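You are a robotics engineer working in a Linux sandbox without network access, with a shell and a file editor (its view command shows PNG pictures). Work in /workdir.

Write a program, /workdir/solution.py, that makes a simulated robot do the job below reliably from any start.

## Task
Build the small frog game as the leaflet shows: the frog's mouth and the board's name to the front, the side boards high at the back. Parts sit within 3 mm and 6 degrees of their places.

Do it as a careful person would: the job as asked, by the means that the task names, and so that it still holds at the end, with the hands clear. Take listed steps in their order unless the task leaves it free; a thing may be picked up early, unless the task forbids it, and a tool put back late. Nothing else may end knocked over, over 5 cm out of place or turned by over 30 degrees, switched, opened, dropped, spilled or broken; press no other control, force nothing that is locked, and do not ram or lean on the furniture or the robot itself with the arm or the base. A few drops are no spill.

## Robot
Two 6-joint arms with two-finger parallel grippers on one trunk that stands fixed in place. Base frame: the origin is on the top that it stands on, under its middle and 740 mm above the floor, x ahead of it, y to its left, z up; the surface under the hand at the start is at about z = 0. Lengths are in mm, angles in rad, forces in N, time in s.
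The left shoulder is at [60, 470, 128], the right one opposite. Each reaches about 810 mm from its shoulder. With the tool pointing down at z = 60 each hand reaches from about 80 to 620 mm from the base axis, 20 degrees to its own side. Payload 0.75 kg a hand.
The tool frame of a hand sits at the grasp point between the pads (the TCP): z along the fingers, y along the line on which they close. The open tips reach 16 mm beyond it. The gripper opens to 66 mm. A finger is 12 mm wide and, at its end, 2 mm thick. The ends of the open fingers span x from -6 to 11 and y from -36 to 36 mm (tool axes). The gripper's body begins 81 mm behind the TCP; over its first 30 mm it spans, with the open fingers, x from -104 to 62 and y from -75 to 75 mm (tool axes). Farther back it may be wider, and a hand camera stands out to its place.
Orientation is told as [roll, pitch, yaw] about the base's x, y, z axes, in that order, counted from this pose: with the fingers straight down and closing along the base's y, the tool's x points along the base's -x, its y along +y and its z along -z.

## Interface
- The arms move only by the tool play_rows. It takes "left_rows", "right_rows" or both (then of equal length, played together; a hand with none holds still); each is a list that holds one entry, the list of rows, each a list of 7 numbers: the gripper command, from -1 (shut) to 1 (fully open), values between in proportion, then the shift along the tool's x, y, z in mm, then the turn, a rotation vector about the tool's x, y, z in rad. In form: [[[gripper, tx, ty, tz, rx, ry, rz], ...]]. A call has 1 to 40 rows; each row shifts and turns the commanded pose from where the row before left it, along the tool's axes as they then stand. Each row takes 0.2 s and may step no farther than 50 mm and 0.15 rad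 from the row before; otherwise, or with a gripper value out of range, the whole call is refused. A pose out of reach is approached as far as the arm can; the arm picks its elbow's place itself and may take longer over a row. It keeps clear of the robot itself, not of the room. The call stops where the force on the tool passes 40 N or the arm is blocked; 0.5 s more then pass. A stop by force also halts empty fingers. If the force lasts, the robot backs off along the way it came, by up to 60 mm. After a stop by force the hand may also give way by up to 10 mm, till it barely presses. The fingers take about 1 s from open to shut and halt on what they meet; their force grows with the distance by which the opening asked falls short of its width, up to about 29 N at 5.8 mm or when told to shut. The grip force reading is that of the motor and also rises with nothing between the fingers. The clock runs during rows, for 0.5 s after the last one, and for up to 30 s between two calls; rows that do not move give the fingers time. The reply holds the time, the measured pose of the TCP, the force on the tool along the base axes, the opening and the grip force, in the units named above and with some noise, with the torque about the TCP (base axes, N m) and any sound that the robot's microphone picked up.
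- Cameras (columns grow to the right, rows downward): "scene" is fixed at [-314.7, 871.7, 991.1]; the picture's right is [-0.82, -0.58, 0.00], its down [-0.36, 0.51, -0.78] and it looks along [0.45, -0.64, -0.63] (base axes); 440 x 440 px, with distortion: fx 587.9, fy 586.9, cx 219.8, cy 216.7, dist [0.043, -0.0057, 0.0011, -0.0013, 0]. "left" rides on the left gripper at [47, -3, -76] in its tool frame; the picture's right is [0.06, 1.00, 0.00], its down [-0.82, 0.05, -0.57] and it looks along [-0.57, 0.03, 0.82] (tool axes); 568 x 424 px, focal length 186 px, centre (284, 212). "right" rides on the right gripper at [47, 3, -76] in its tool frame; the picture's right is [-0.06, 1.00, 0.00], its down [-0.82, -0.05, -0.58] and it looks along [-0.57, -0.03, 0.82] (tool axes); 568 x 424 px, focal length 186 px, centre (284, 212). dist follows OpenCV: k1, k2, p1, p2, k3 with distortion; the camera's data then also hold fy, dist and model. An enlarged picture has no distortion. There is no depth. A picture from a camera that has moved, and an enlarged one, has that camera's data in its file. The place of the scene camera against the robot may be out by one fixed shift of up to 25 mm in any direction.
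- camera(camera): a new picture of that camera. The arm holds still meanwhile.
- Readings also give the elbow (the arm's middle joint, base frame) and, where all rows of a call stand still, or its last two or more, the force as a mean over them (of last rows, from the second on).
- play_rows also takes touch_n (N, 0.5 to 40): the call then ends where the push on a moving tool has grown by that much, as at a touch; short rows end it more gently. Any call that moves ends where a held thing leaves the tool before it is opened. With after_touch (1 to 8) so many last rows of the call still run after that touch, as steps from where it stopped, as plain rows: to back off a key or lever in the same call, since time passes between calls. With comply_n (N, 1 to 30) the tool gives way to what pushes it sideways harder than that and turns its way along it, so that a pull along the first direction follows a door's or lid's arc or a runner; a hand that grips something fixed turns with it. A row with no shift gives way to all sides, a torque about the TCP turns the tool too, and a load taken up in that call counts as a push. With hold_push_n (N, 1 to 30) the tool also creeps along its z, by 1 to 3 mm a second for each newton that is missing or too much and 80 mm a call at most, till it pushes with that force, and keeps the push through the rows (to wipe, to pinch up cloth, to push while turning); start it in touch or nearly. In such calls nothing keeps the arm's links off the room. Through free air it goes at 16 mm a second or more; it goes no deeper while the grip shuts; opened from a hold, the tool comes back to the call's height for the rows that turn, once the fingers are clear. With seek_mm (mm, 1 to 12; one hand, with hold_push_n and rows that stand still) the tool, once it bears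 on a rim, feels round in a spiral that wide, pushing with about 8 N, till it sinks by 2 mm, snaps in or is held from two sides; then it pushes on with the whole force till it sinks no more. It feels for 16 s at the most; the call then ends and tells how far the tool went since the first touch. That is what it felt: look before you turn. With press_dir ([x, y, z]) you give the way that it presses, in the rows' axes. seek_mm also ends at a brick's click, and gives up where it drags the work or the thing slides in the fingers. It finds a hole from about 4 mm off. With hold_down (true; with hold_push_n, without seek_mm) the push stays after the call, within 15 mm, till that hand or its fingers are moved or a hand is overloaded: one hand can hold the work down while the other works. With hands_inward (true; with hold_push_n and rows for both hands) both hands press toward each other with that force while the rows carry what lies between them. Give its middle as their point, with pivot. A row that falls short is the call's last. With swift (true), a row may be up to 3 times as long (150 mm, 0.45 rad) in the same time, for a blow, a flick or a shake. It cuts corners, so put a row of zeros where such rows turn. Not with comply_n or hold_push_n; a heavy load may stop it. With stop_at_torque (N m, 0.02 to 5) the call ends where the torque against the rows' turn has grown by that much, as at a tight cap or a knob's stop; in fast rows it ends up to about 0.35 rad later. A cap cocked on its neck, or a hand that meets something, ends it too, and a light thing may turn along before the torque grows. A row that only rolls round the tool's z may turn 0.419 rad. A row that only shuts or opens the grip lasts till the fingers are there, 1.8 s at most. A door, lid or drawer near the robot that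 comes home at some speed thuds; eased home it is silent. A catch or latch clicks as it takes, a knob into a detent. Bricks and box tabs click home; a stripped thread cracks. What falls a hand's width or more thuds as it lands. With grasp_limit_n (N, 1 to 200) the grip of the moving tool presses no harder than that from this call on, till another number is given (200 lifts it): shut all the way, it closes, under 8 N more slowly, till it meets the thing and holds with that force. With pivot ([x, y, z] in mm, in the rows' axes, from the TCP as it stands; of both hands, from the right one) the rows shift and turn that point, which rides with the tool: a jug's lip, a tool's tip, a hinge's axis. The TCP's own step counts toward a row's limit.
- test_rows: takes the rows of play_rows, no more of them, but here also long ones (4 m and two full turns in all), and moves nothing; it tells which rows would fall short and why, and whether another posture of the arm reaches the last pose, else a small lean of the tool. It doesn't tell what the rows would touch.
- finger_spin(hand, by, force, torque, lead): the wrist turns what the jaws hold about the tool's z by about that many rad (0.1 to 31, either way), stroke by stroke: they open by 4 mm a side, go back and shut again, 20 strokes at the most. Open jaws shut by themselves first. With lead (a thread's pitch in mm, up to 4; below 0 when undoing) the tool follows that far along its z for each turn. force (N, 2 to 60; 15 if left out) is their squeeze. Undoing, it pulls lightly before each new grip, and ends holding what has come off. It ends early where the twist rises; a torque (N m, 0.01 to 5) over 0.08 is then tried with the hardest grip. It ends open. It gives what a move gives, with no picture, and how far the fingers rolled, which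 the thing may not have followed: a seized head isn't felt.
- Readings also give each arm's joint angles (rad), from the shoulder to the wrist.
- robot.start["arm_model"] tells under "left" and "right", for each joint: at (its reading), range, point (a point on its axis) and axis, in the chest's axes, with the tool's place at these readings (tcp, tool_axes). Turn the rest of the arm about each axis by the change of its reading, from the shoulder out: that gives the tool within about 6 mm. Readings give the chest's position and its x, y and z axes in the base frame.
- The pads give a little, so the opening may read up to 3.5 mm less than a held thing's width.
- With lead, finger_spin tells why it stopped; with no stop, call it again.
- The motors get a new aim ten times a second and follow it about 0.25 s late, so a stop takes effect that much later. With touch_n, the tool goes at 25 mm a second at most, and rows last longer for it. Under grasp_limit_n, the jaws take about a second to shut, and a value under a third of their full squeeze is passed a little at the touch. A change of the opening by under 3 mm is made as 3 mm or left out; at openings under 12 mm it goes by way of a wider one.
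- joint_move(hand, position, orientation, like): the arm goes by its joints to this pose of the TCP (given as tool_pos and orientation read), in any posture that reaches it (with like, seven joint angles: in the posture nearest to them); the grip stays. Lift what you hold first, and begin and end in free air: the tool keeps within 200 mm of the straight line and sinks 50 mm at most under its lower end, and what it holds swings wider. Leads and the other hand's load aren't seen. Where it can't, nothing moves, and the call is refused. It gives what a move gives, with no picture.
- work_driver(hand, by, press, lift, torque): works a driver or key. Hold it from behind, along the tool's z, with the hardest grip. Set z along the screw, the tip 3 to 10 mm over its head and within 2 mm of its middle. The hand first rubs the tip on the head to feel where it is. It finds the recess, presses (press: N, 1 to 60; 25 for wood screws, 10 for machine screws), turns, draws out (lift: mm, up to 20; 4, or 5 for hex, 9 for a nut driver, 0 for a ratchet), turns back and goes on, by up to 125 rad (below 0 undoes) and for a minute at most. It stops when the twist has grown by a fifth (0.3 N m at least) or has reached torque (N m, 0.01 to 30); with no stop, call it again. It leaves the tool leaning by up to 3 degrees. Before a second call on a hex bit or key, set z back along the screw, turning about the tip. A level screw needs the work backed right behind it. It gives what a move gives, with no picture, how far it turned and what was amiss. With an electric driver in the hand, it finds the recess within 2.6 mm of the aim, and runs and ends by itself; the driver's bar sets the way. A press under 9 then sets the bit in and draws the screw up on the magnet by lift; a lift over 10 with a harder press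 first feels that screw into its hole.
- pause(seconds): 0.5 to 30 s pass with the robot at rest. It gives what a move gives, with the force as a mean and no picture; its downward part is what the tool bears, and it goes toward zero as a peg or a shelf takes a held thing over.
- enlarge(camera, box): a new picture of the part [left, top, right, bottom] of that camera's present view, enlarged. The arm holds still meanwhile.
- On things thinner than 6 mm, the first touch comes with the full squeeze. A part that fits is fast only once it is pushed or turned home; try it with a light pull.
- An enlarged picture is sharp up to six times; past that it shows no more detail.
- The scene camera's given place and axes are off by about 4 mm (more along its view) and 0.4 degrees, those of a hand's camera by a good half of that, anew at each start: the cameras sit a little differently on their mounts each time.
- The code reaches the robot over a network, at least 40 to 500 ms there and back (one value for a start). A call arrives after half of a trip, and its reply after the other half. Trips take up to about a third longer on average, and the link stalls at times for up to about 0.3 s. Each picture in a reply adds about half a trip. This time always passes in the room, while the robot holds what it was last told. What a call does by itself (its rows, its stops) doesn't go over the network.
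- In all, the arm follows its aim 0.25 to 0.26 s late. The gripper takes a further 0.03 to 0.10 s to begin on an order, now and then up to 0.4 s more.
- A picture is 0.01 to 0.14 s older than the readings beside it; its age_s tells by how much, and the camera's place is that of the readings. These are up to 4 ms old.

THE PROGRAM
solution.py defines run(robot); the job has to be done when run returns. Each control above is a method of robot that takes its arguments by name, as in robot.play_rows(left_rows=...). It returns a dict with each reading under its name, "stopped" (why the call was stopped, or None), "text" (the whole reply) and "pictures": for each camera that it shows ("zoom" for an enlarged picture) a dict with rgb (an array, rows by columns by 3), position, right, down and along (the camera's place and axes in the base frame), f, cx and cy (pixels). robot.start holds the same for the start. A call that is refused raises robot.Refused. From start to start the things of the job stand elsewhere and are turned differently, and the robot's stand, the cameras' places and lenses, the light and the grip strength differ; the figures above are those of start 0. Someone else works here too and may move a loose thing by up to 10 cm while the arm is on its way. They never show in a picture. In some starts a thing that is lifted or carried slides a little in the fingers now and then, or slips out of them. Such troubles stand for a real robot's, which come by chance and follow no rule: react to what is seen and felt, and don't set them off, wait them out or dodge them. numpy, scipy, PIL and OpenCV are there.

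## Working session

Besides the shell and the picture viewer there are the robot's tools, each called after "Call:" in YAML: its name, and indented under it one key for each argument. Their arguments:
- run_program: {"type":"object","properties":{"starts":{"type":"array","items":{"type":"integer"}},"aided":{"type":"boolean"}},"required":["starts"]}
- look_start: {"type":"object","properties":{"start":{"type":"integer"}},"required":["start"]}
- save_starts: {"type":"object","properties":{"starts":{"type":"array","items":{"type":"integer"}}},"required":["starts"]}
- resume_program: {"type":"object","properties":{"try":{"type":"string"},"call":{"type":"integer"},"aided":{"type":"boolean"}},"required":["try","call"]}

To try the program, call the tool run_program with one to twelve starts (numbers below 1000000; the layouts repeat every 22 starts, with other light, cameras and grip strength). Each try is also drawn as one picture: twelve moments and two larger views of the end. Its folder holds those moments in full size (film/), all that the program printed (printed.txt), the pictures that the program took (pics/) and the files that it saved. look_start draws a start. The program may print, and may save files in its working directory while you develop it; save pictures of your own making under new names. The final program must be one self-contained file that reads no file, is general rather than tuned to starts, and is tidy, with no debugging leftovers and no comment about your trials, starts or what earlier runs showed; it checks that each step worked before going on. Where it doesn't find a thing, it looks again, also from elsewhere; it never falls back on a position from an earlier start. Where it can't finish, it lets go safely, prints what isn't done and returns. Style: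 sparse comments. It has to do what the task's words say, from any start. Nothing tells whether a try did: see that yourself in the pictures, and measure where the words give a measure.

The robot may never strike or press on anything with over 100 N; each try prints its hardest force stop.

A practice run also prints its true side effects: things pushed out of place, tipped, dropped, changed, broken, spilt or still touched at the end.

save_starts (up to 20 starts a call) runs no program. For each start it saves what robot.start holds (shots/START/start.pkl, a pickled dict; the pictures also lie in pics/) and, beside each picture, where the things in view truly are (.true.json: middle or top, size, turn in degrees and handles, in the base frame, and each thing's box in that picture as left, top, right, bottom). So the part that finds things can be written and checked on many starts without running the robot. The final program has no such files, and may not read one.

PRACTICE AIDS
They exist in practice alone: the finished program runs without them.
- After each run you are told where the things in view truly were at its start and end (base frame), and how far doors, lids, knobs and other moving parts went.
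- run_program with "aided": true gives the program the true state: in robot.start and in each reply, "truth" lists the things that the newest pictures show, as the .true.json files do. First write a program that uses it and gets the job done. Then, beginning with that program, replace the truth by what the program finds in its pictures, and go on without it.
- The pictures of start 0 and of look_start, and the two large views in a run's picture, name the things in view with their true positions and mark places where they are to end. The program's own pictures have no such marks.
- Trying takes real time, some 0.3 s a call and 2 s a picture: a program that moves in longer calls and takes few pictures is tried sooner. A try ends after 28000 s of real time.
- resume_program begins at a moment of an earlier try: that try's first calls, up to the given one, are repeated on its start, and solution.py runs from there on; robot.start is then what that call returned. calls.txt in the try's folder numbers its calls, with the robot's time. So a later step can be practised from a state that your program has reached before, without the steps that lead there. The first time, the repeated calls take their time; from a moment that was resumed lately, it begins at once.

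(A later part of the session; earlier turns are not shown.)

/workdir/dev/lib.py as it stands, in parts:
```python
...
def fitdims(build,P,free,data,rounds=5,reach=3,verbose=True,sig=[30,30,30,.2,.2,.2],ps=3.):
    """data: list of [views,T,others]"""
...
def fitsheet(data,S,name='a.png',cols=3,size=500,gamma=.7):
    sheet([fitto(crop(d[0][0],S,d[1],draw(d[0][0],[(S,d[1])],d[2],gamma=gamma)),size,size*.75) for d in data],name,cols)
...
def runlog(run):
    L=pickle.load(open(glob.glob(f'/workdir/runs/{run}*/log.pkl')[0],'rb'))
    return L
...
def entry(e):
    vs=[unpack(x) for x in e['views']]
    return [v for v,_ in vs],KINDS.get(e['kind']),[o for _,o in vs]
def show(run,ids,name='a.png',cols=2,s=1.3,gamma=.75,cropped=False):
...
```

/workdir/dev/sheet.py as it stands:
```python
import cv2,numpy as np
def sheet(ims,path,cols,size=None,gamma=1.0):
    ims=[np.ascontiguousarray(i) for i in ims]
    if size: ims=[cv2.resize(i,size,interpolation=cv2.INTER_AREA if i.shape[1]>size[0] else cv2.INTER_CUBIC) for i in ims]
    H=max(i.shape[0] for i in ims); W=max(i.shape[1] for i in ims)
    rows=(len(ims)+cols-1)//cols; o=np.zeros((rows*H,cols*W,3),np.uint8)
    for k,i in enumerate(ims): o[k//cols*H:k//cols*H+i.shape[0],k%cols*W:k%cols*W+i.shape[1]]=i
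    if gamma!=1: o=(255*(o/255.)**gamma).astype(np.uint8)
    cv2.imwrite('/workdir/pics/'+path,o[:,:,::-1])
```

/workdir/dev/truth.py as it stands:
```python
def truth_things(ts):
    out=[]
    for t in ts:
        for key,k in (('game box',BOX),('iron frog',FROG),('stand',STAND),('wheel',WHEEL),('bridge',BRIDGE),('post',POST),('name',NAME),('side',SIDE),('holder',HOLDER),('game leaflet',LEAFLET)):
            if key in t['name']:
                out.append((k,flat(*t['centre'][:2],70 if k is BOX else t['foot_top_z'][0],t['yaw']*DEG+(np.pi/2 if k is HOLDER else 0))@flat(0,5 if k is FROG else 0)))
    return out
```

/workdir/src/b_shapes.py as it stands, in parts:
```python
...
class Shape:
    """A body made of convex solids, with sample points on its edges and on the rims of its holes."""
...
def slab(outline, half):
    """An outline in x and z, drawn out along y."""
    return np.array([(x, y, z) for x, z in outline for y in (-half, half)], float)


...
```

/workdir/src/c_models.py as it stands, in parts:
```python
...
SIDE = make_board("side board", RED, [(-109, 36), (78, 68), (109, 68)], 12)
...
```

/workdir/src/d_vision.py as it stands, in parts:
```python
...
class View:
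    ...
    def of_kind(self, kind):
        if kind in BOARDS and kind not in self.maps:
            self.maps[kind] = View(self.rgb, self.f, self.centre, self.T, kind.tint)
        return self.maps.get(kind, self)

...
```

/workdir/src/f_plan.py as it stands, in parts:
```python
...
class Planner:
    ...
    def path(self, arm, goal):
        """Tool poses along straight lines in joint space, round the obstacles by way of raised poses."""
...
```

```bash
cd /workdir; grep -h -E "inspect" runs/022_start*/log.txt | grep -v sight_box | cut -c1-150 | sed 's/ \+/ /g' | awk 'NR<=95'
```

```text
[76] #29 inspect frog share 0.88 n 296 moved [-0.3 0.4 -0.3] [0.7 0. 0. ] | vs truth [ 3.8 -5.4 -0.3] [0.7 0. 0.4]
[102] #36 inspect mill stand share 0.93 n 311 moved [ 0.1 -0.2 -0.2] [-0.1 -0.3 -0.2] | vs truth [-4.8 4.5 -0.2] [-0.1 -0.3 0.2]
[156] #49 inspect paddle wheel share 0.66 n 148 moved [-0.6 -1.1 -0. ] [3.9 0.7 0.2] | vs truth [ 4.4 -4.6 1.3] [3.8 0.7 0.6]
[156] #50 inspect paddle wheel share 0.68 n 148 moved [-0.7 -3.6 -2.8] [-1. 1.3 0.4] | vs truth [ 4.3 -7.2 2.5] [-1. 1.3 0.8]
[159] #52 inspect paddle wheel share 0.77 n 146 moved [-0.5 -0.2 -2.5] [ 5. -1.1 0.2] | vs truth [ 4.5 -3.7 -1.2] [ 5. -1.1 0.7]
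[162] #54 inspect paddle wheel share 0.56 n 174 moved [-1. 1.7 2.8] [ 4.8 -1. 0.5] | vs truth [ 4. -1.8 4.1] [ 4.8 -1. 1. ]
[162] #55 inspect paddle wheel share 0.57 n 174 moved [-1. 1.7 -1.2] [ 4.8 -1. 0.5] | vs truth [ 4. -1.8 4.1] [ 4.8 -1. 1. ]
[196] #63 inspect paddle wheel share 0.89 n 167 moved [-0.3 -3.4 -2.2] [-9.4 1.1 0.4] | vs truth [ 2.7 -6.8 -0.9] [-9.4 1. 0.9]
[199] #65 inspect paddle wheel share 0.77 n 159 moved [ 1.3 -3. -1.4] [-10.2 1.1 0.3] | vs truth [ 4.3 -6.3 -0.1] [-10.2 1.1 0.8]
[202] #67 inspect paddle wheel share 0.55 n 153 moved [ 1.8 -3.7 -1.9] [-5.7 0.3 -0.2] | vs truth [ 4.8 -7.1 -0.6] [-5.7 0.2 0.4]
[202] #68 inspect paddle wheel share 0.42 n 157 moved [ 1.6 -1.1 -4.1] [-2.9 1.2 -2. ] | vs truth [ 4.6 -4.4 1.2] [-2.9 1.2 -1.5]
[236] #76 inspect paddle wheel share 0.82 n 168 moved [-1.3 2.2 -1.7] [ 9.3 0.5 -0. ] | vs truth [-5.1 6.5 -0.4] [9.3 0.5 0.5]
[239] #78 inspect paddle wheel share 0.57 n 177 moved [-0.7 2.9 -1.9] [5.8 0.9 0.3] | vs truth [-4.5 7.2 -0.6] [5.8 1. 0.9]
[239] #79 inspect paddle wheel share 0.61 n 176 moved [-0.7 2.9 -5.9] [5.8 0.9 0.3] | vs truth [-4.5 7.2 -0.6] [5.8 0.9 0.8]
[242] #81 inspect paddle wheel share 0.79 n 184 moved [ 0.1 2.2 -0.9] [ 9.8 -0.2 0.1] | vs truth [-3.7 6.6 0.4] [ 9.8 -0.2 0.6]
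[272] #89 inspect paddle wheel share 0.75 n 145 moved [-1.4 -2.2 0.2] [ 0.9 -1.2 -0.1] | vs truth [-4.1 2. 1.5] [ 1. -1.2 0.4]
[275] #91 inspect paddle wheel share 0.60 n 156 moved [-1.4 2.6 -2. ] [ 5.8 -0.6 -0.4] | vs truth [-4.2 6.8 -0.7] [ 5.8 -0.6 0.1]
[275] #92 inspect paddle wheel share 0.47 n 191 moved [-0. -5.6 7.2] [ 1.3 -0.2 -0.3] | vs truth [-2.7 -1.3 12.5] [ 1.3 -0.2 0.2]
[278] #94 inspect paddle wheel share 0.55 n 181 moved [-2.9 2.5 4.4] [ 5.2 0.8 -0.4] | vs truth [-5.7 6.7 5.7] [5.2 0.8 0.1]
[278] #95 inspect paddle wheel share 0.56 n 167 moved [-1.6 2.5 0.5] [ 5.1 -1.6 0.4] | vs truth [-4.3 6.7 5.8] [ 5.1 -1.6 0.9]
[310] #104 inspect paddle wheel share 0.83 n 181 moved [ 0.5 2.3 -2.4] [ 9.3 -0.3 0.1] | vs truth [-4.3 5.5 -1.1] [ 9.3 -0.3 0.6]
[313] #106 inspect paddle wheel share 0.59 n 176 moved [ 0.3 3.2 -2.1] [5.8 0. 0.1] | vs truth [-4.5 6.4 -0.8] [5.8 0. 0.6]
[313] #107 inspect paddle wheel share 0.58 n 176 moved [ 0.3 3.1 -6. ] [ 5.8 -0.1 0. ] | vs truth [-4.5 6.3 -0.7] [ 5.8 -0. 0.5]
[316] #109 inspect paddle wheel share 0.79 n 198 moved [ 0.2 2.4 -1.5] [10.3 0.9 -0.4] | vs truth [-4.6 5.6 -0.2] [10.3 1. 0.2]
[347] #117 inspect paddle wheel share 0.66 n 169 moved [-1.8 -0.5 1.9] [-5.3 0.8 0.2] | vs truth [ 4. -3.7 3.2] [-5.3 0.8 0.8]
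[347] #118 inspect paddle wheel share 0.73 n 172 moved [-1. -2. 3.4] [-4.4 -1.7 0. ] | vs truth [ 4.8 -5.3 8.7] [-4.4 -1.7 0.6]
[350] #120 inspect paddle wheel share 0.72 n 160 moved [-1.6 3.4 -0.8] [3.2 0.7 0.1] | vs truth [4.1 0.2 0.5] [3.2 0.7 0.7]
[353] #122 inspect paddle wheel share 0.43 n 164 moved [-1.3 -0.4 -0.3] [-1.6 -0.7 1.7] | vs truth [ 4.5 -3.6 1. ] [-1.6 -0.7 2.3]
[353] #123 inspect paddle wheel share 0.58 n 181 moved [-2.5 4.2 2.8] [ 0.4 -0.4 0.3] | vs truth [3.2 1. 8.1] [ 0.4 -0.4 0.8]
[384] #131 inspect paddle wheel share 0.87 n 178 moved [ 2.4 0.7 -0.6] [-3.7 -0.2 -0.2] | vs truth [ 5.3 -2.7 0.7] [-3.7 -0.3 0.4]
[431] #144 inspect bridge share 0.90 n 105 moved [ 0.5 0.1 -0.4] [-0. -0.5 0.3] | vs truth [ 4.4 -3.2 -0.4] [-0. -0.5 -0.2]
[460] #151 inspect bridge share 0.90 n 125 moved [-0.5 0.1 -0.3] [ 0. 0.7 -0.3] | vs truth [-4.6 4.5 -0.3] [0. 0.7 0.2]
[485] #158 inspect post share 0.98 n 144 moved [ 0.4 0.6 -0.2] [ 0.1 -0.3 0.4] | vs truth [ 5. -2.9 -0.2] [ 0.1 -0.3 -0.1]
[538] #173 inspect post share 0.92 n 194 moved [ 0. -0.3 -0.1] [ 0. -0.2 -0. ] | vs truth [-2.7 -4.1 -0.1] [ 0. -0.2 0.5]
[561] #180 inspect post share 0.93 n 131 moved [-0.4 0.6 0.1] [-0.1 -0.1 0.3] | vs truth [ 4.3 -4.8 0.1] [-0.1 -0.1 -0.2]
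[585] #187 inspect post share 0.96 n 172 moved [ 0.9 0.5 -0.3] [-0.1 0.2 -0.1] | vs truth [ 4.1 -5. -0.3] [-0.1 0.2 0.5]
[622] #196 inspect name board share 1.00 n 202 moved [ 1.9 -0.3 0.5] [0.6 0.2 0.2] | vs truth [ 3.2 -3.1 0.5] [0.6 0.2 0.8]
[625] #198 inspect name board share 0.99 n 198 moved [ 1.2 -3.6 1. ] [-1. -0.5 0.4] | vs truth [ 2.5 -6.5 1. ] [-1. -0.6 1. ]
[674] #210 inspect name board share 0.98 n 181 moved [ 0.7 -0.3 1. ] [-0.9 -1.2 1.2] | vs truth [ 2.5 -4. 1. ] [-0.9 -1.2 1.8]
[678] #212 inspect name board share 1.00 n 202 moved [1.7 1.1 0.4] [ 0.6 -0.1 0.2] | vs truth [ 3.5 -2.7 0.4] [ 0.6 -0.1 0.7]
[681] #214 inspect name board share 0.99 n 183 moved [ 1.3 -2. 0.6] [-0.9 -0.7 0.5] | vs truth [ 3.1 -5.7 0.6] [-0.9 -0.7 1. ]
[732] #227 inspect name board share 1.00 n 202 moved [ 2. -0.3 0.4] [ 0.6 -0.1 0. ] | vs truth [ 3.8 -3. 0.4] [ 0.6 -0.1 0.6]
[735] #229 inspect name board share 0.99 n 190 moved [ 1.2 -3.9 0.9] [-1. -0.8 0.4] | vs truth [ 3. -6.6 0.9] [-1. -0.8 0.9]
[787] #243 inspect name board share 1.00 n 202 moved [1.9 0.3 0.1] [ 0.6 0.1 -0.2] | vs truth [ 3.8 -3.3 0.1] [0.6 0.1 0.4]
[790] #245 inspect name board share 1.00 n 182 moved [ 1.1 -3.5 0.5] [-1. -0.7 0. ] | vs truth [ 3. -7.1 0.5] [-1. -0.7 0.6]
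[846] #258 inspect name board share 1.00 n 184 moved [ 1.4 -0.4 0.1] [0.6 0.1 0.2] | vs truth [ 3.4 -3. 0.1] [0.6 0.1 0.7]
[849] #260 inspect name board share 0.99 n 177 moved [ 1.3 -4.5 0.2] [-1. -0.6 0.4] | vs truth [ 3.4 -7. 0.2] [-1. -0.6 0.9]
[903] #273 inspect name board share 1.00 n 192 moved [ 2. -0.2 0.2] [ 0.5 -0.1 0.2] | vs truth [ 4.2 -2.8 0.2] [ 0.5 -0.1 0.7]
[906] #275 inspect name board share 0.99 n 191 moved [ 1. -3.8 0.8] [-1.1 -0.6 0.4] | vs truth [ 3.3 -6.5 0.8] [-1.1 -0.6 0.9]
[131] #53 inspect frog share 0.88 n 249 moved [ 0.5 0.2 -0.9] [ 0.7 -0.2 0.1] | vs truth [-1. -7.1 -0.9] [ 0.7 -0.2 0.5]
[154] #60 inspect mill stand share 0.88 n 381 moved [-0.5 0.6 -0.5] [0.2 0.4 0.1] | vs truth [-0.1 6.5 -0.5] [0.2 0.4 0.4]
[195] #69 inspect paddle wheel share 0.90 n 165 moved [ 0. -1.9 -1.4] [-10. 1.5 0.4] | vs truth [-0.9 -8.7 -0.1] [-10. 1.5 0.9]
[198] #71 inspect paddle wheel share 0.57 n 176 moved [ 1.8 -2. 3.2] [-4.8 -0.2 0.1] | vs truth [ 0.9 -8.8 4.5] [-4.8 -0.2 0.5]
[198] #72 inspect paddle wheel share 0.57 n 176 moved [ 1.9 -2. -0.8] [-4.8 -0.5 -0. ] | vs truth [ 1. -8.8 4.5] [-4.8 -0.5 0.4]
[201] #74 inspect paddle wheel share 0.56 n 160 moved [ 2. 0.7 -0.2] [-2.6 -1. -1.3] | vs truth [ 1.1 -6.2 1.1] [-2.6 -1.1 -0.9]
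[201] #75 inspect paddle wheel share 0.58 n 160 moved [ 1.8 -0.3 -4. ] [-4.6 -0.6 -0.9] | vs truth [ 0.9 -7.1 1.3] [-4.6 -0.6 -0.4]
[226] #82 inspect bridge share 0.90 n 112 moved [ 0.1 0.5 -0.6] [-0.1 -2.3 0.1] | vs truth [-0.2 6.8 -0.6] [-0.1 -2.3 0.5]
[255] #94 inspect bridge share 0.75 n 116 moved [ 0.5 0.1 -0.3] [ 0.2 -1.7 -0.4] | vs truth [ 0.7 -4.9 -0.3] [ 0.2 -1.7 1. ]
[283] #101 inspect post share 0.90 n 120 moved [ 0.6 -0.5 -0.2] [ 0.1 -0.2 0.8] | vs truth [ 1.5 5.6 -0.2] [ 0.1 -0.2 0.1]
[309] #108 inspect post share 0.94 n 235 moved [-0.4 0.2 0.6] [ 0.3 -0.1 -0. ] | vs truth [-6.4 -1.3 0.6] [ 0.3 -0.1 0.4]
[333] #115 inspect post share 0.92 n 173 moved [-0. 0.3 0.4] [-0.2 -0. -0.1] | vs truth [-0.8 -5.2 0.4] [-0.2 -0. 0.3]
[358] #122 inspect post share 0.91 n 126 moved [ 0.3 0.2 -0.2] [ 0.5 -0.3 -0.1] | vs truth [-4.4 -0.4 -0.2] [ 0.5 -0.3 0.2]
[394] #130 inspect name board share 0.92 n 163 moved [-0.5 2. -0.4] [0.9 1.3 1.1] | vs truth [-0.1 -4. -0.4] [0.9 1.3 1.4]
[441] #139 inspect side board share 0.95 n 154 moved [0.2 1.6 5.1] [-3.7 -2.8 1.8] | vs truth [-4.4 1.6 5.1] [-3.7 -2.8 2.2]
[445] #141 inspect side board share 0.99 n 106 moved [ 3.7 -3.5 -6.5] [-4.7 -0.5 -1. ] | vs truth [-0.8 -3.5 -6.5] [-4.7 -0.5 -0.6]
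[448] #143 inspect side board share 1.00 n 106 moved [ 1.2 0.1 -4.9] [ 1.7 -1.2 0.5] | vs truth [-3.4 0. -4.9] [ 1.7 -1.2 0.9]
[495] #155 inspect side board share 0.90 n 154 moved [0.3 1.9 5.1] [-3.7 -2.7 1.8] | vs truth [-5.3 1.9 5.1] [-3.7 -2.7 2.1]
[499] #157 inspect side board share 0.99 n 106 moved [ 4.1 -3.5 -6.2] [-5.3 -0.3 -0.7] | vs truth [-1.6 -3.6 -6.2] [-5.3 -0.3 -0.4]
[502] #159 inspect side board share 1.00 n 106 moved [ 1. 0.1 -4.5] [ 1.2 -0.7 0.5] | vs truth [-4.6 0.1 -4.5] [ 1.2 -0.7 0.9]
[663] #213 inspect side board share 0.91 n 107 moved [ 0.7 -1.1 -2.7] [-3. 2.5 1.8] | vs truth [-5.7 -1.1 -2.7] [-3. 2.5 2.1]
[667] #215 inspect side board share 1.00 n 83 moved [ 0.1 -0.1 -2. ] [0.1 0.6 0.1] | vs truth [-6.3 -0. -2. ] [0.1 0.6 0.5]
[75] #29 inspect frog share 0.80 n 365 moved [-0.4 -0.5 -0.5] [ 0.2 0.2 -0.2] | vs truth [ 0. -3. -0.5] [ 0.2 0.2 -1.8]
[99] #36 inspect mill stand share 0.84 n 407 moved [-0.6 -0.1 -0.3] [0.3 0.3 0. ] | vs truth [-2.1 -2.7 -0.3] [ 0.3 0.3 -1.5]
[126] #43 inspect paddle wheel share 0.82 n 211 moved [ 2.3 1.2 -1.4] [ 8. 0.1 -0.1] | vs truth [ 1.4 4.5 -0.1] [ 8. -0. -1.4]
[129] #45 inspect paddle wheel share 0.67 n 172 moved [ 2.6 -0.7 -0.1] [ 5.3 -2.3 -0.9] | vs truth [1.7 2.6 1.2] [ 5.2 -2.4 -2.2]
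[129] #46 inspect paddle wheel share 0.84 n 163 moved [ 1.6 1.4 -5.6] [ 8.2 -0.2 0.1] | vs truth [ 0.7 4.7 -0.3] [ 8.2 -0.3 -1.2]
[132] #48 inspect paddle wheel share 0.64 n 177 moved [ 0.2 -12.5 1.6] [-4. 4.6 -1.1] | vs truth [-1. -9.2 2.9] [-3.9 4.6 -2.5]
[132] #49 inspect paddle wheel share 0.66 n 167 moved [ 1.3 0.2 -5. ] [3.4 1. 0. ] | vs truth [0.3 3.6 0.3] [ 3.4 1. -1.3]
[156] #56 inspect bridge share 0.83 n 125 moved [-0.3 -0.3 -1.5] [ 0.2 -0. -0.1] | vs truth [ 0.1 4.6 -1.5] [ 0.2 -0. -1.3]
[181] #63 inspect bridge share 0.82 n 117 moved [ 0.2 -0.7 -0.4] [-0.8 0.8 -0.4] | vs truth [ 0.2 -1.3 -0.4] [-0.8 0.8 -0.6]
[227] #76 inspect post share 0.93 n 189 moved [-0.2 0.6 0.1] [-0. -0.1 0.1] | vs truth [ 1.3 -4.4 0.1] [-0. -0.1 -0.9]
[264] #85 inspect post share 0.99 n 122 moved [ 0.2 -0.4 -0.3] [ 0.1 0.4 -0.1] | vs truth [ 4.5 -1.7 -0.3] [ 0.1 0.4 -1.1]
[288] #92 inspect post share 0.99 n 224 moved [ 0.3 -0.3 -0.3] [-0.6 -0.1 -0.4] | vs truth [-1.8 -0.4 -0.3] [-0.6 -0.1 -0.4]
[311] #99 inspect post share 0.96 n 167 moved [-0.1 1.3 -1.1] [ 0.1 -0.1 -0.3] | vs truth [-1.6 0.7 -1.1] [ 0.1 -0.1 -1.2]
[347] #107 inspect name board share 0.99 n 140 moved [ 0.5 -0.4 0.7] [ 1.1 0.2 -0.2] | vs truth [ 2.7 -3.5 0.7] [ 1.1 0.2 -1.1]
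[387] #120 inspect side board share 0.50 n 105 moved [0. 0.6 0.1] [-0.1 0. -0.2] | vs truth [-5.1 -0.4 0.1] [-0.1 0. -1.1]
[387] #121 inspect side board share 0.50 n 107 moved [-0.1 0.4 0. ] [ 0.1 -0.1 -0.2] | vs truth [-5.2 -0.6 4. ] [ 0.1 -0.1 -1.1]
[390] #123 inspect side board share 0.76 n 135 moved [-0.2 1.4 -0.5] [-1.3 3. -1.7] | vs truth [-5.2 0.3 -0.5] [-1.3 3. -2.6]
[390] #124 inspect side board share 0.74 n 139 moved [ 0.3 2.3 -2.2] [-1.3 2.6 -1.5] | vs truth [-4.8 1.3 1.8] [-1.3 2.6 -2.4]
[427] #136 inspect side board share 0.87 n 113 moved [ 2.6 2. -1.8] [ 2.8 -1.4 1.4] | vs truth [ 0.4 2.4 -1.8] [ 2.8 -1.4 1.5]
[431] #138 inspect side board share 0.77 n 141 moved [1.1 0.3 1.1] [ 0.8 -2.3 -0.8] | vs truth [-1. 0.7 1.1] [ 0.8 -2.3 -0.8]
[431] #139 inspect side board share 0.72 n 151 moved [ 0.3 -0.1 -1.7] [ 0.7 -2.2 -0.8] | vs truth [-1.8 0.3 2.3] [ 0.7 -2.2 -0.8]
[434] #141 inspect frog share 0.81 n 379 moved [-0.7 -0.3 -0.9] [ 0.2 -0.1 -0.2] | vs truth [-0.8 -3.4 -0.9] [ 0.2 -0.1 -1.2]
[438] #143 inspect paddle wheel share 0.72 n 160 moved [ 2. 0.4 -0.4] [ 5.7 -0.1 0.1] | vs truth [1.5 3.9 0.9] [ 5.7 -0.2 -0.8]
[441] #145 inspect paddle wheel share 0.78 n 158 moved [ 2.3 -0.2 -4.2] [ 8.1 -1.6 0.8] | vs truth [ 1.8 3.3 -2.9] [ 8.1 -1.7 -0.2]
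```

```bash
cd /workdir && awk '/PLAN name board/{f=1} f' runs/022_start14/log.txt | head -62 | sed 's/ \+/ /g' | cut -c1-135; python - <<'P'
import sys; sys.path.insert(0,'/workdir/dev')
from lib import *
show('022_start5',[139,141,143],cols=3,s=1,name='a.png'); a=cv2.imread('pics/a.png')
show('022_start14',[196,198,63],cols=3,s=1,name='b.png'); b=cv2.imread('pics/b.png'); cv2.imwrite('pics/a.png',np.vstack([a,b]))
P
```

```text
[585] PLAN name board left from [363.1 403.8 6.5] to [203.8 67.7 70. ] tilt 1 cost 2.4 t 1109
[586] travel right [ 290.1 -470. 270. ] off [ 0.6 -1.3 -5.4] [ 0. -1.2 -0.4]
[587] travel left [365.5 400.3 161.5] off [ 2.8 -0. 3.7] [-0.1 1. 0.1]
[588] #188 sight_standing name board share 1.00 n 99 moved [-0.7 1.6 -0.1] [0.3 0. 0.1] | vs truth [1.7 7.3 0.5] [ 1.6 -0. 0. ]
[590] settle 0.7/2.0
[592] settle 1.2/1.5
[593] grip left 0 -> 5.2
[595] travel left [203.8 69.2 253.3] off [ 4. -0.4 2.7] [-0.1 -0.3 0. ]
[596] travel right [323.3 -60.3 278. ] off [9.5 1.7 4.7] [-0.2 0.1 2.3]
[597] #189 sight_box box share 0.97 n 71 moved [1.2 0.2 0.8] [ 0.1 -0.1 0.1] | vs truth [ 4. -3.2 0.8] [ 0.1 -0.1 0.6]
[598] #190 sight_box box share 0.97 n 191 moved [0.9 0. 1.2] [ 0.4 -0.2 0. ] | vs truth [ 3.9 -3.4 1.2] [ 0.4 -0.2 0.6]
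[600] #191 sight_held name board share 0.82 n 244 moved [ -1.5 1.5 -21.1] [ 1. 0.4 -0.1] | vs truth [ 3.5 -1.8 0.9] [1.1 0.2 0.6]
[601] settle 1.0/2.0
[602] #192 sight_box box share 0.94 n 216 moved [ 0.1 -0. 0.6] [ 0.3 -0.1 -0. ] | vs truth [ 3.4 -3.6 0.6] [ 0.3 -0.1 0.5]
[604] #193 sight_held name board share 0.87 n 242 moved [ 0.4 0.6 -0.3] [ 0.3 -0.1 -0.1] | vs truth [ 3.5 -2.5 0.6] [-0.1 -0.2 -0.3]
[606] settle 0.9/1.0
[607] lower 63 at [-0.6 1.9 63.3] [ 0.3 0.2 -0.2] F [ 2. -4.6 1. ] w 5.2
[608] lower 51 at [-0.6 0.1 51.1] [0. 0.2 0.2] F [ 1.5 -3.5 0. ] w 5.2
[609] lower 39 at [ 0.2 0.8 39.3] [ 0.1 0.1 -0.1] F [ 0.9 -3.9 0.5] w 5.2
[610] lower 27 at [ 2.6 1.6 22.5] [ 0.2 -0.3 0. ] F [ 0.6 -2. 0. ] w 5.2
[611] lower 15 at [ 3. 1.3 12.3] [ 0.1 -0.3 -0.1] F [ 0.4 -1.1 0.3] w 5.2
[612] lower 3 at [ 2.6 2.7 -0.1] [ 0.2 -0.1 0. ] F [ 1.1 -0.9 0.9] w 5.2
[613] lower -4 at [ 1.4 1.2 -0.5] [-0.1 0.5 -0. ] F [-0.4 -0.7 10.4] w 5.2
[615] grip left 18 -> 18.2
[617] #194 sight_box box share 0.95 n 20 moved [0.1 0.2 0. ] [0. 0.1 0. ] | vs truth [ 3.4 -3.5 0. ] [0. 0.1 0.6]
[618] travel right [ 290.1 -470. 270. ] off [ 1.1 0.2 -7.9] [-0.8 -0.8 -1. ]
[620] travel left [216.8 107.7 322.1] off [ 0.2 1.9 -4.8] [-0.6 -0.1 -0.5]
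[621] #195 sight_box box share 0.98 n 229 moved [0.6 0.3 0.3] [ 0.1 -0.3 -0. ] | vs truth [ 3.9 -3.4 0.3] [ 0.1 -0.3 0.5]
[622] #196 inspect name board share 1.00 n 202 moved [ 1.9 -0.3 0.5] [0.6 0.2 0.2] | vs truth [ 3.2 -3.1 0.5] [0.6 0.2 0.8]
[623] travel left [166.3 71.3 322.9] off [ 0.1 -2.5 2. ] [-0.4 -0.1 1.6]
[624] #197 sight_box box share 0.82 n 282 moved [0.3 2.7 1.1] [-0.6 -0. 0. ] | vs truth [ 3.7 -0.9 1.1] [-0.6 -0. 0.6]
[625] #198 inspect name board share 0.99 n 198 moved [ 1.2 -3.6 1. ] [-1. -0.5 0.4] | vs truth [ 2.5 -6.5 1. ] [-1. -0.6 1. ]
[625] TROUBLE the name board doesn't sit right t 1195
[627] grip left 30.2 -> 30.2
[629] grip right 49.8 -> 49.8
[629] PLAN name board left from [204.3 70.1 70.5] to [203.2 68.4 70. ] tilt 1 cost 3.1 t 1202
[630] travel left [204.7 38. 223.4] off [ 4.9 -2.4 0.8] [ 0.1 0.2 -1. ]
[631] #199 sight_box box share 0.93 n 181 moved [-0. -0.8 0.2] [0.2 0.1 0. ] | vs truth [ 3.6 -3.7 0.2] [0.2 0.1 0.6]
[632] #200 sight_standing name board share 0.97 n 67 moved [ 8.6 -0.1 0. ] [ 0.6 -0. -0. ] | vs truth [-5.3 -3.4 0.5] [ -0.3 0. -179.3]
[634] settle 0.8/2.0
[636] settle 0.3/1.5
[637] grip left 0 -> 5.2
[639] travel left [204.6 100.8 252.2] off [-1.2 0.3 -3.5] [0.1 0.3 0. ]
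[640] travel right [322.4 -55. 284.4] off [9.3 1.1 8.8] [-0.8 0.3 2.7]
[641] #201 sight_box box share 0.98 n 49 moved [ 0.1 -0. 0.1] [ 0. -0.1 0. ] | vs truth [ 3.7 -3.1 0.1] [ 0. -0.1 0.6]
[642] #202 sight_box box share 0.93 n 176 moved [ 0.6 -0.7 0.4] [ 0.3 -0.1 0. ] | vs truth [ 4.2 -3.8 0.4] [ 0.3 -0.1 0.6]
[644] #203 sight_held name board share 0.89 n 218 moved [ -7.3 1.5 -13.6] [ 0.9 -0.1 -0.3] | vs truth [-4. 1.6 0.6] [ 0.2 -1.3 -179.5]
[644] TROUBLE the name board has shifted in the hand t 1233
[647] grip right 61.8 -> 61.7
[647] PLAN name board left from [200.3 62.6 160.5] to [203.7 68.7 70. ] tilt 1 cost 2.0 t 1240
[648] travel right [ 290.1 -470. 270. ] off [ 2.4 0.1 -3.4] [-0.6 -0.6 -1.1]
[649] travel left [202.2 28.7 265.8] off [-2.6 -0. 3.4] [ 0.6 0.2 -0.2]
[650] travel right [ 75.4 -18.2 308.9] off [11.3 -0.6 -5. ] [-0.4 0.9 -1.3]
[651] #204 sight_box box share 0.90 n 384 moved [-0.2 0.1 0.3] [ 0. -0. -0.2] | vs truth [ 3.6 -3.3 0.3] [ 0. -0. 0.4]
[652] #205 sight_box box share 0.97 n 225 moved [ 0.4 -0.4 1.2] [ 0.5 -0.1 0.1] | vs truth [ 4.2 -3.8 1.2] [ 0.5 -0.1 0.6]
[654] #206 sight_held name board share 0.89 n 209 moved [0.3 0.2 0.3] [0.1 0.1 0.1] | vs truth [ 3.5 -3.5 0.6] [ 0.4 -0.1 0.6]
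[655] settle 0.7/2.0
[656] #207 sight_box box share 0.96 n 197 moved [-0. 0.1 0.9] [ 0.5 -0.1 -0.1] | vs truth [ 3.7 -3.4 0.9] [ 0.5 -0.1 0.5]
[658] #208 sight_held name board share 0.85 n 227 moved [0.3 0.2 0.5] [ 0. -0. 0.] | vs truth [ 4.1 -4.3 1.6] [-0.6 -0.2 0.3]
[662] settle 1.3/1.0
[663] lower 63 at [-0. 0.2 63.7] [ 0.2 0.2 -0. ] F [ 1.6 -5.2 1.1] w 5.2
[664] lower 51 at [ 0.4 -0.6 52.5] [-0.1 0.5 0. ] F [ 2.3 -5.5 0.5] w 5.2
```

View /workdir/pics/a.png

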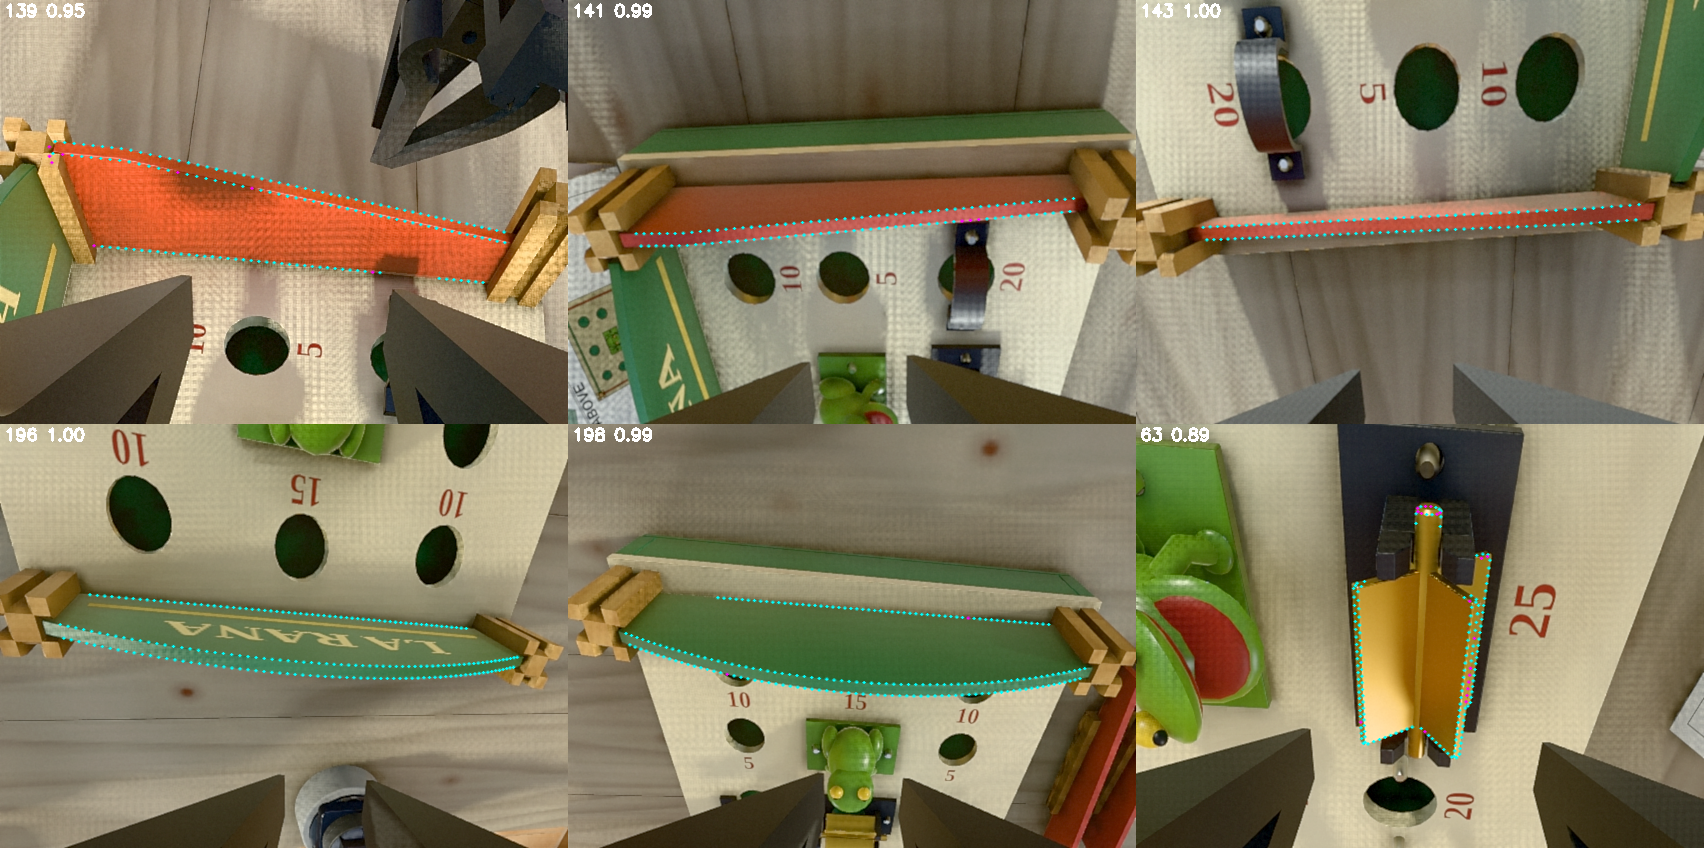

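```bash
cd /workdir && grep -h "sight_held" runs/022_start*/log.txt | awk '{ if ($0 ~ /board/) print }' | sed 's/ \+/ /g; s/| vs truth.*//' | cut -c1-100 | awk 'NR<=2 || NR>=18'; cat > /tmp/t.py <<'P'
import sys; sys.path.insert(0,'/workdir/dev')
from lib import *
data=[]; ims=[]
for run in ('022_start5','022_start6'):
    L=runlog(run)
    for i,e in enumerate(L):
        if e['tag']=='sight_held' and e['kind']=='side board' and e['share']>.7:
            vs,k,o=entry(e); data.append([[vs[0].of_kind(SIDE)],e['fit'],o[0]])
print(len(data))
xs=[-109,-80,-50,-20,10,40,60,80,95,109]
P={f'z{i}':float(np.interp(x,[-109,78,109],[36,68,68])) for i,x in enumerate(xs)}; P['h']=109.
def build(P):
    top=[(x/109*P['h'],P[f'z{i}']) for i,x in enumerate(xs)]
    return Shape([slab([(a[0],0),(b[0],0),a,b],2.95) for a,b in zip(top,top[1:])],spacing=4)
S=fitdims(build,P,list(P),data,rounds=6,reach=4,sig=[10,10,10,.1,.1,.1])
fitsheet(data[::2][:4],S,cols=2,size=700)
P
python /tmp/t.py
```

```text
[600] #191 sight_held name board share 0.82 n 244 moved [ -1.5 1.5 -21.1] [ 1. 0.4 -0.1] 
[604] #193 sight_held name board share 0.87 n 242 moved [ 0.4 0.6 -0.3] [ 0.3 -0.1 -0.1] 
[885] #270 sight_held name board share 0.85 n 260 moved [ 0.2 -0. -0.1] [-0.1 -0.1 0. ] 
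[374] #126 sight_held name board share 0.88 n 215 moved [-3.7 0.5 -0.1] [0.8 0.5 0.3] 
[379] #128 sight_held name board share 0.88 n 216 moved [0. 0. 0.1] [0. 0. 0.] 
[407] #132 sight_held side board share 0.80 n 216 moved [-0.7 -2. -1. ] [-0.8 0.5 0. ] 
[423] #135 sight_held side board share 0.94 n 195 moved [ 1. -0.2 -0. ] [-1.5 0. -0.3] 
[427] #137 sight_held side board share 0.92 n 184 moved [ 0.2 -0.1 -0.4] [ 0.1 -0. -0. ] 
[474] #150 sight_held side board share 0.75 n 204 moved [-13.9 2.9 1.2] [1.9 2.2 0.2] 
[474] #151 sight_held side board share 0.95 n 209 moved [-30.6 -0.6 8.4] [-1.9 2.4 -0.3] 
[479] #153 sight_held side board share 0.96 n 196 moved [0.1 0.1 0.1] [-0. 0.1 0. ] 
[614] #203 sight_held side board share 0.82 n 206 moved [-0.4 -2.2 1.4] [-0.9 0. 0.1] 
[628] #204 sight_held side board share 0.94 n 179 moved [-1.5 -1.7 1.7] [-1.4 0.6 -0.1] 
[643] #207 sight_held side board share 0.81 n 199 moved [ 0.3 2.9 -0.9] [ 1.8 -0.3 0.4] 
[647] #209 sight_held side board share 0.78 n 199 moved [0.3 0.1 0. ] [-0. -0.1 -0. ] 
[647] #210 sight_held side board share 0.78 n 199 moved [ 0.2 0.4 10. ] [-0. -0.1 -0. ] 
[647] #211 sight_held side board share 0.47 n 197 moved [0.2 0.5 0.7] [ 0.8 0.7 -0.7] 
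[329] #103 sight_held name board share 0.89 n 269 moved [-2.5 0.6 -1.3] [0.7 0.2 0.2] 
[333] #105 sight_held name board share 0.93 n 268 moved [-0.1 0.1 0.3] [0. 0. 0.] 
[361] #111 sight_held side board share 0.61 n 215 moved [-4.3 -2.8 -0.7] [-2. 0.2 0.7] 
[361] #112 sight_held side board share 0.64 n 215 moved [-4.3 -2.4 9.5] [-2.1 0.4 0.3] 
[361] #113 sight_held side board share 0.40 n 226 moved [-8.8 -1.5 1.3] [-1.4 18.8 0.3] 
[365] #115 sight_held side board share 0.69 n 211 moved [ 0.1 -1.6 -1. ] [ 0.3 -0.8 1.2] 
[365] #116 sight_held side board share 0.69 n 211 moved [ 0.2 -2. 9. ] [ 0.3 -0.8 1.2] 
[365] #117 sight_held side board share 0.31 n 247 moved [-11.3 -0.9 1.3] [-1.8 18.9 -0.8] 
[406] #128 sight_held side board share 0.74 n 221 moved [-2.2 -2.1 -0.5] [-2. -0.1 0.3] 
[406] #129 sight_held side board share 0.74 n 220 moved [-2.2 -2.1 9.5] [-2. -0.1 0.3] 
[406] #130 sight_held side board share 0.36 n 238 moved [2.1 0.3 0.7] [-0.5 -0.5 -0.5] 
[410] #132 sight_held side board share 0.67 n 221 moved [ 0.3 -0.6 -0.3] [-0.1 -0.2 0.4] 
[410] #133 sight_held side board share 0.68 n 216 moved [ 0.4 -2.5 8.5] [ 0.5 -0.9 1.3] 
[410] #134 sight_held side board share 0.38 n 244 moved [-0.2 0. 0.1] [-0.6 -0.5 -0.5] 
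13Traceback (most recent call last):
  File "/tmp/t.py", line 15, in <module>
    S=fitdims(build,P,list(P),data,rounds=6,reach=4,sig=[10,10,10,.1,.1,.1])
  File "/workdir/dev/lib.py", line 32, in fitdims
    f=refine(d[0],S,d[1],spread(*sig),d[2],(reach,2),d[1]); d[1]=T=f.T; sh.append(f.share)
  File "/workdir/src/d_vision.py", line 166, in refine
    index = visible_edges(view, shape, T, hiding)
  File "/workdir/src/d_vision.py", line 116, in visible_edges
    for other, where, margin in [(shape, T, -0.15), *others]:
        ^^^^^^^^^^^^^^^^^^^^
TypeError: cannot unpack non-iterable Shape object
```

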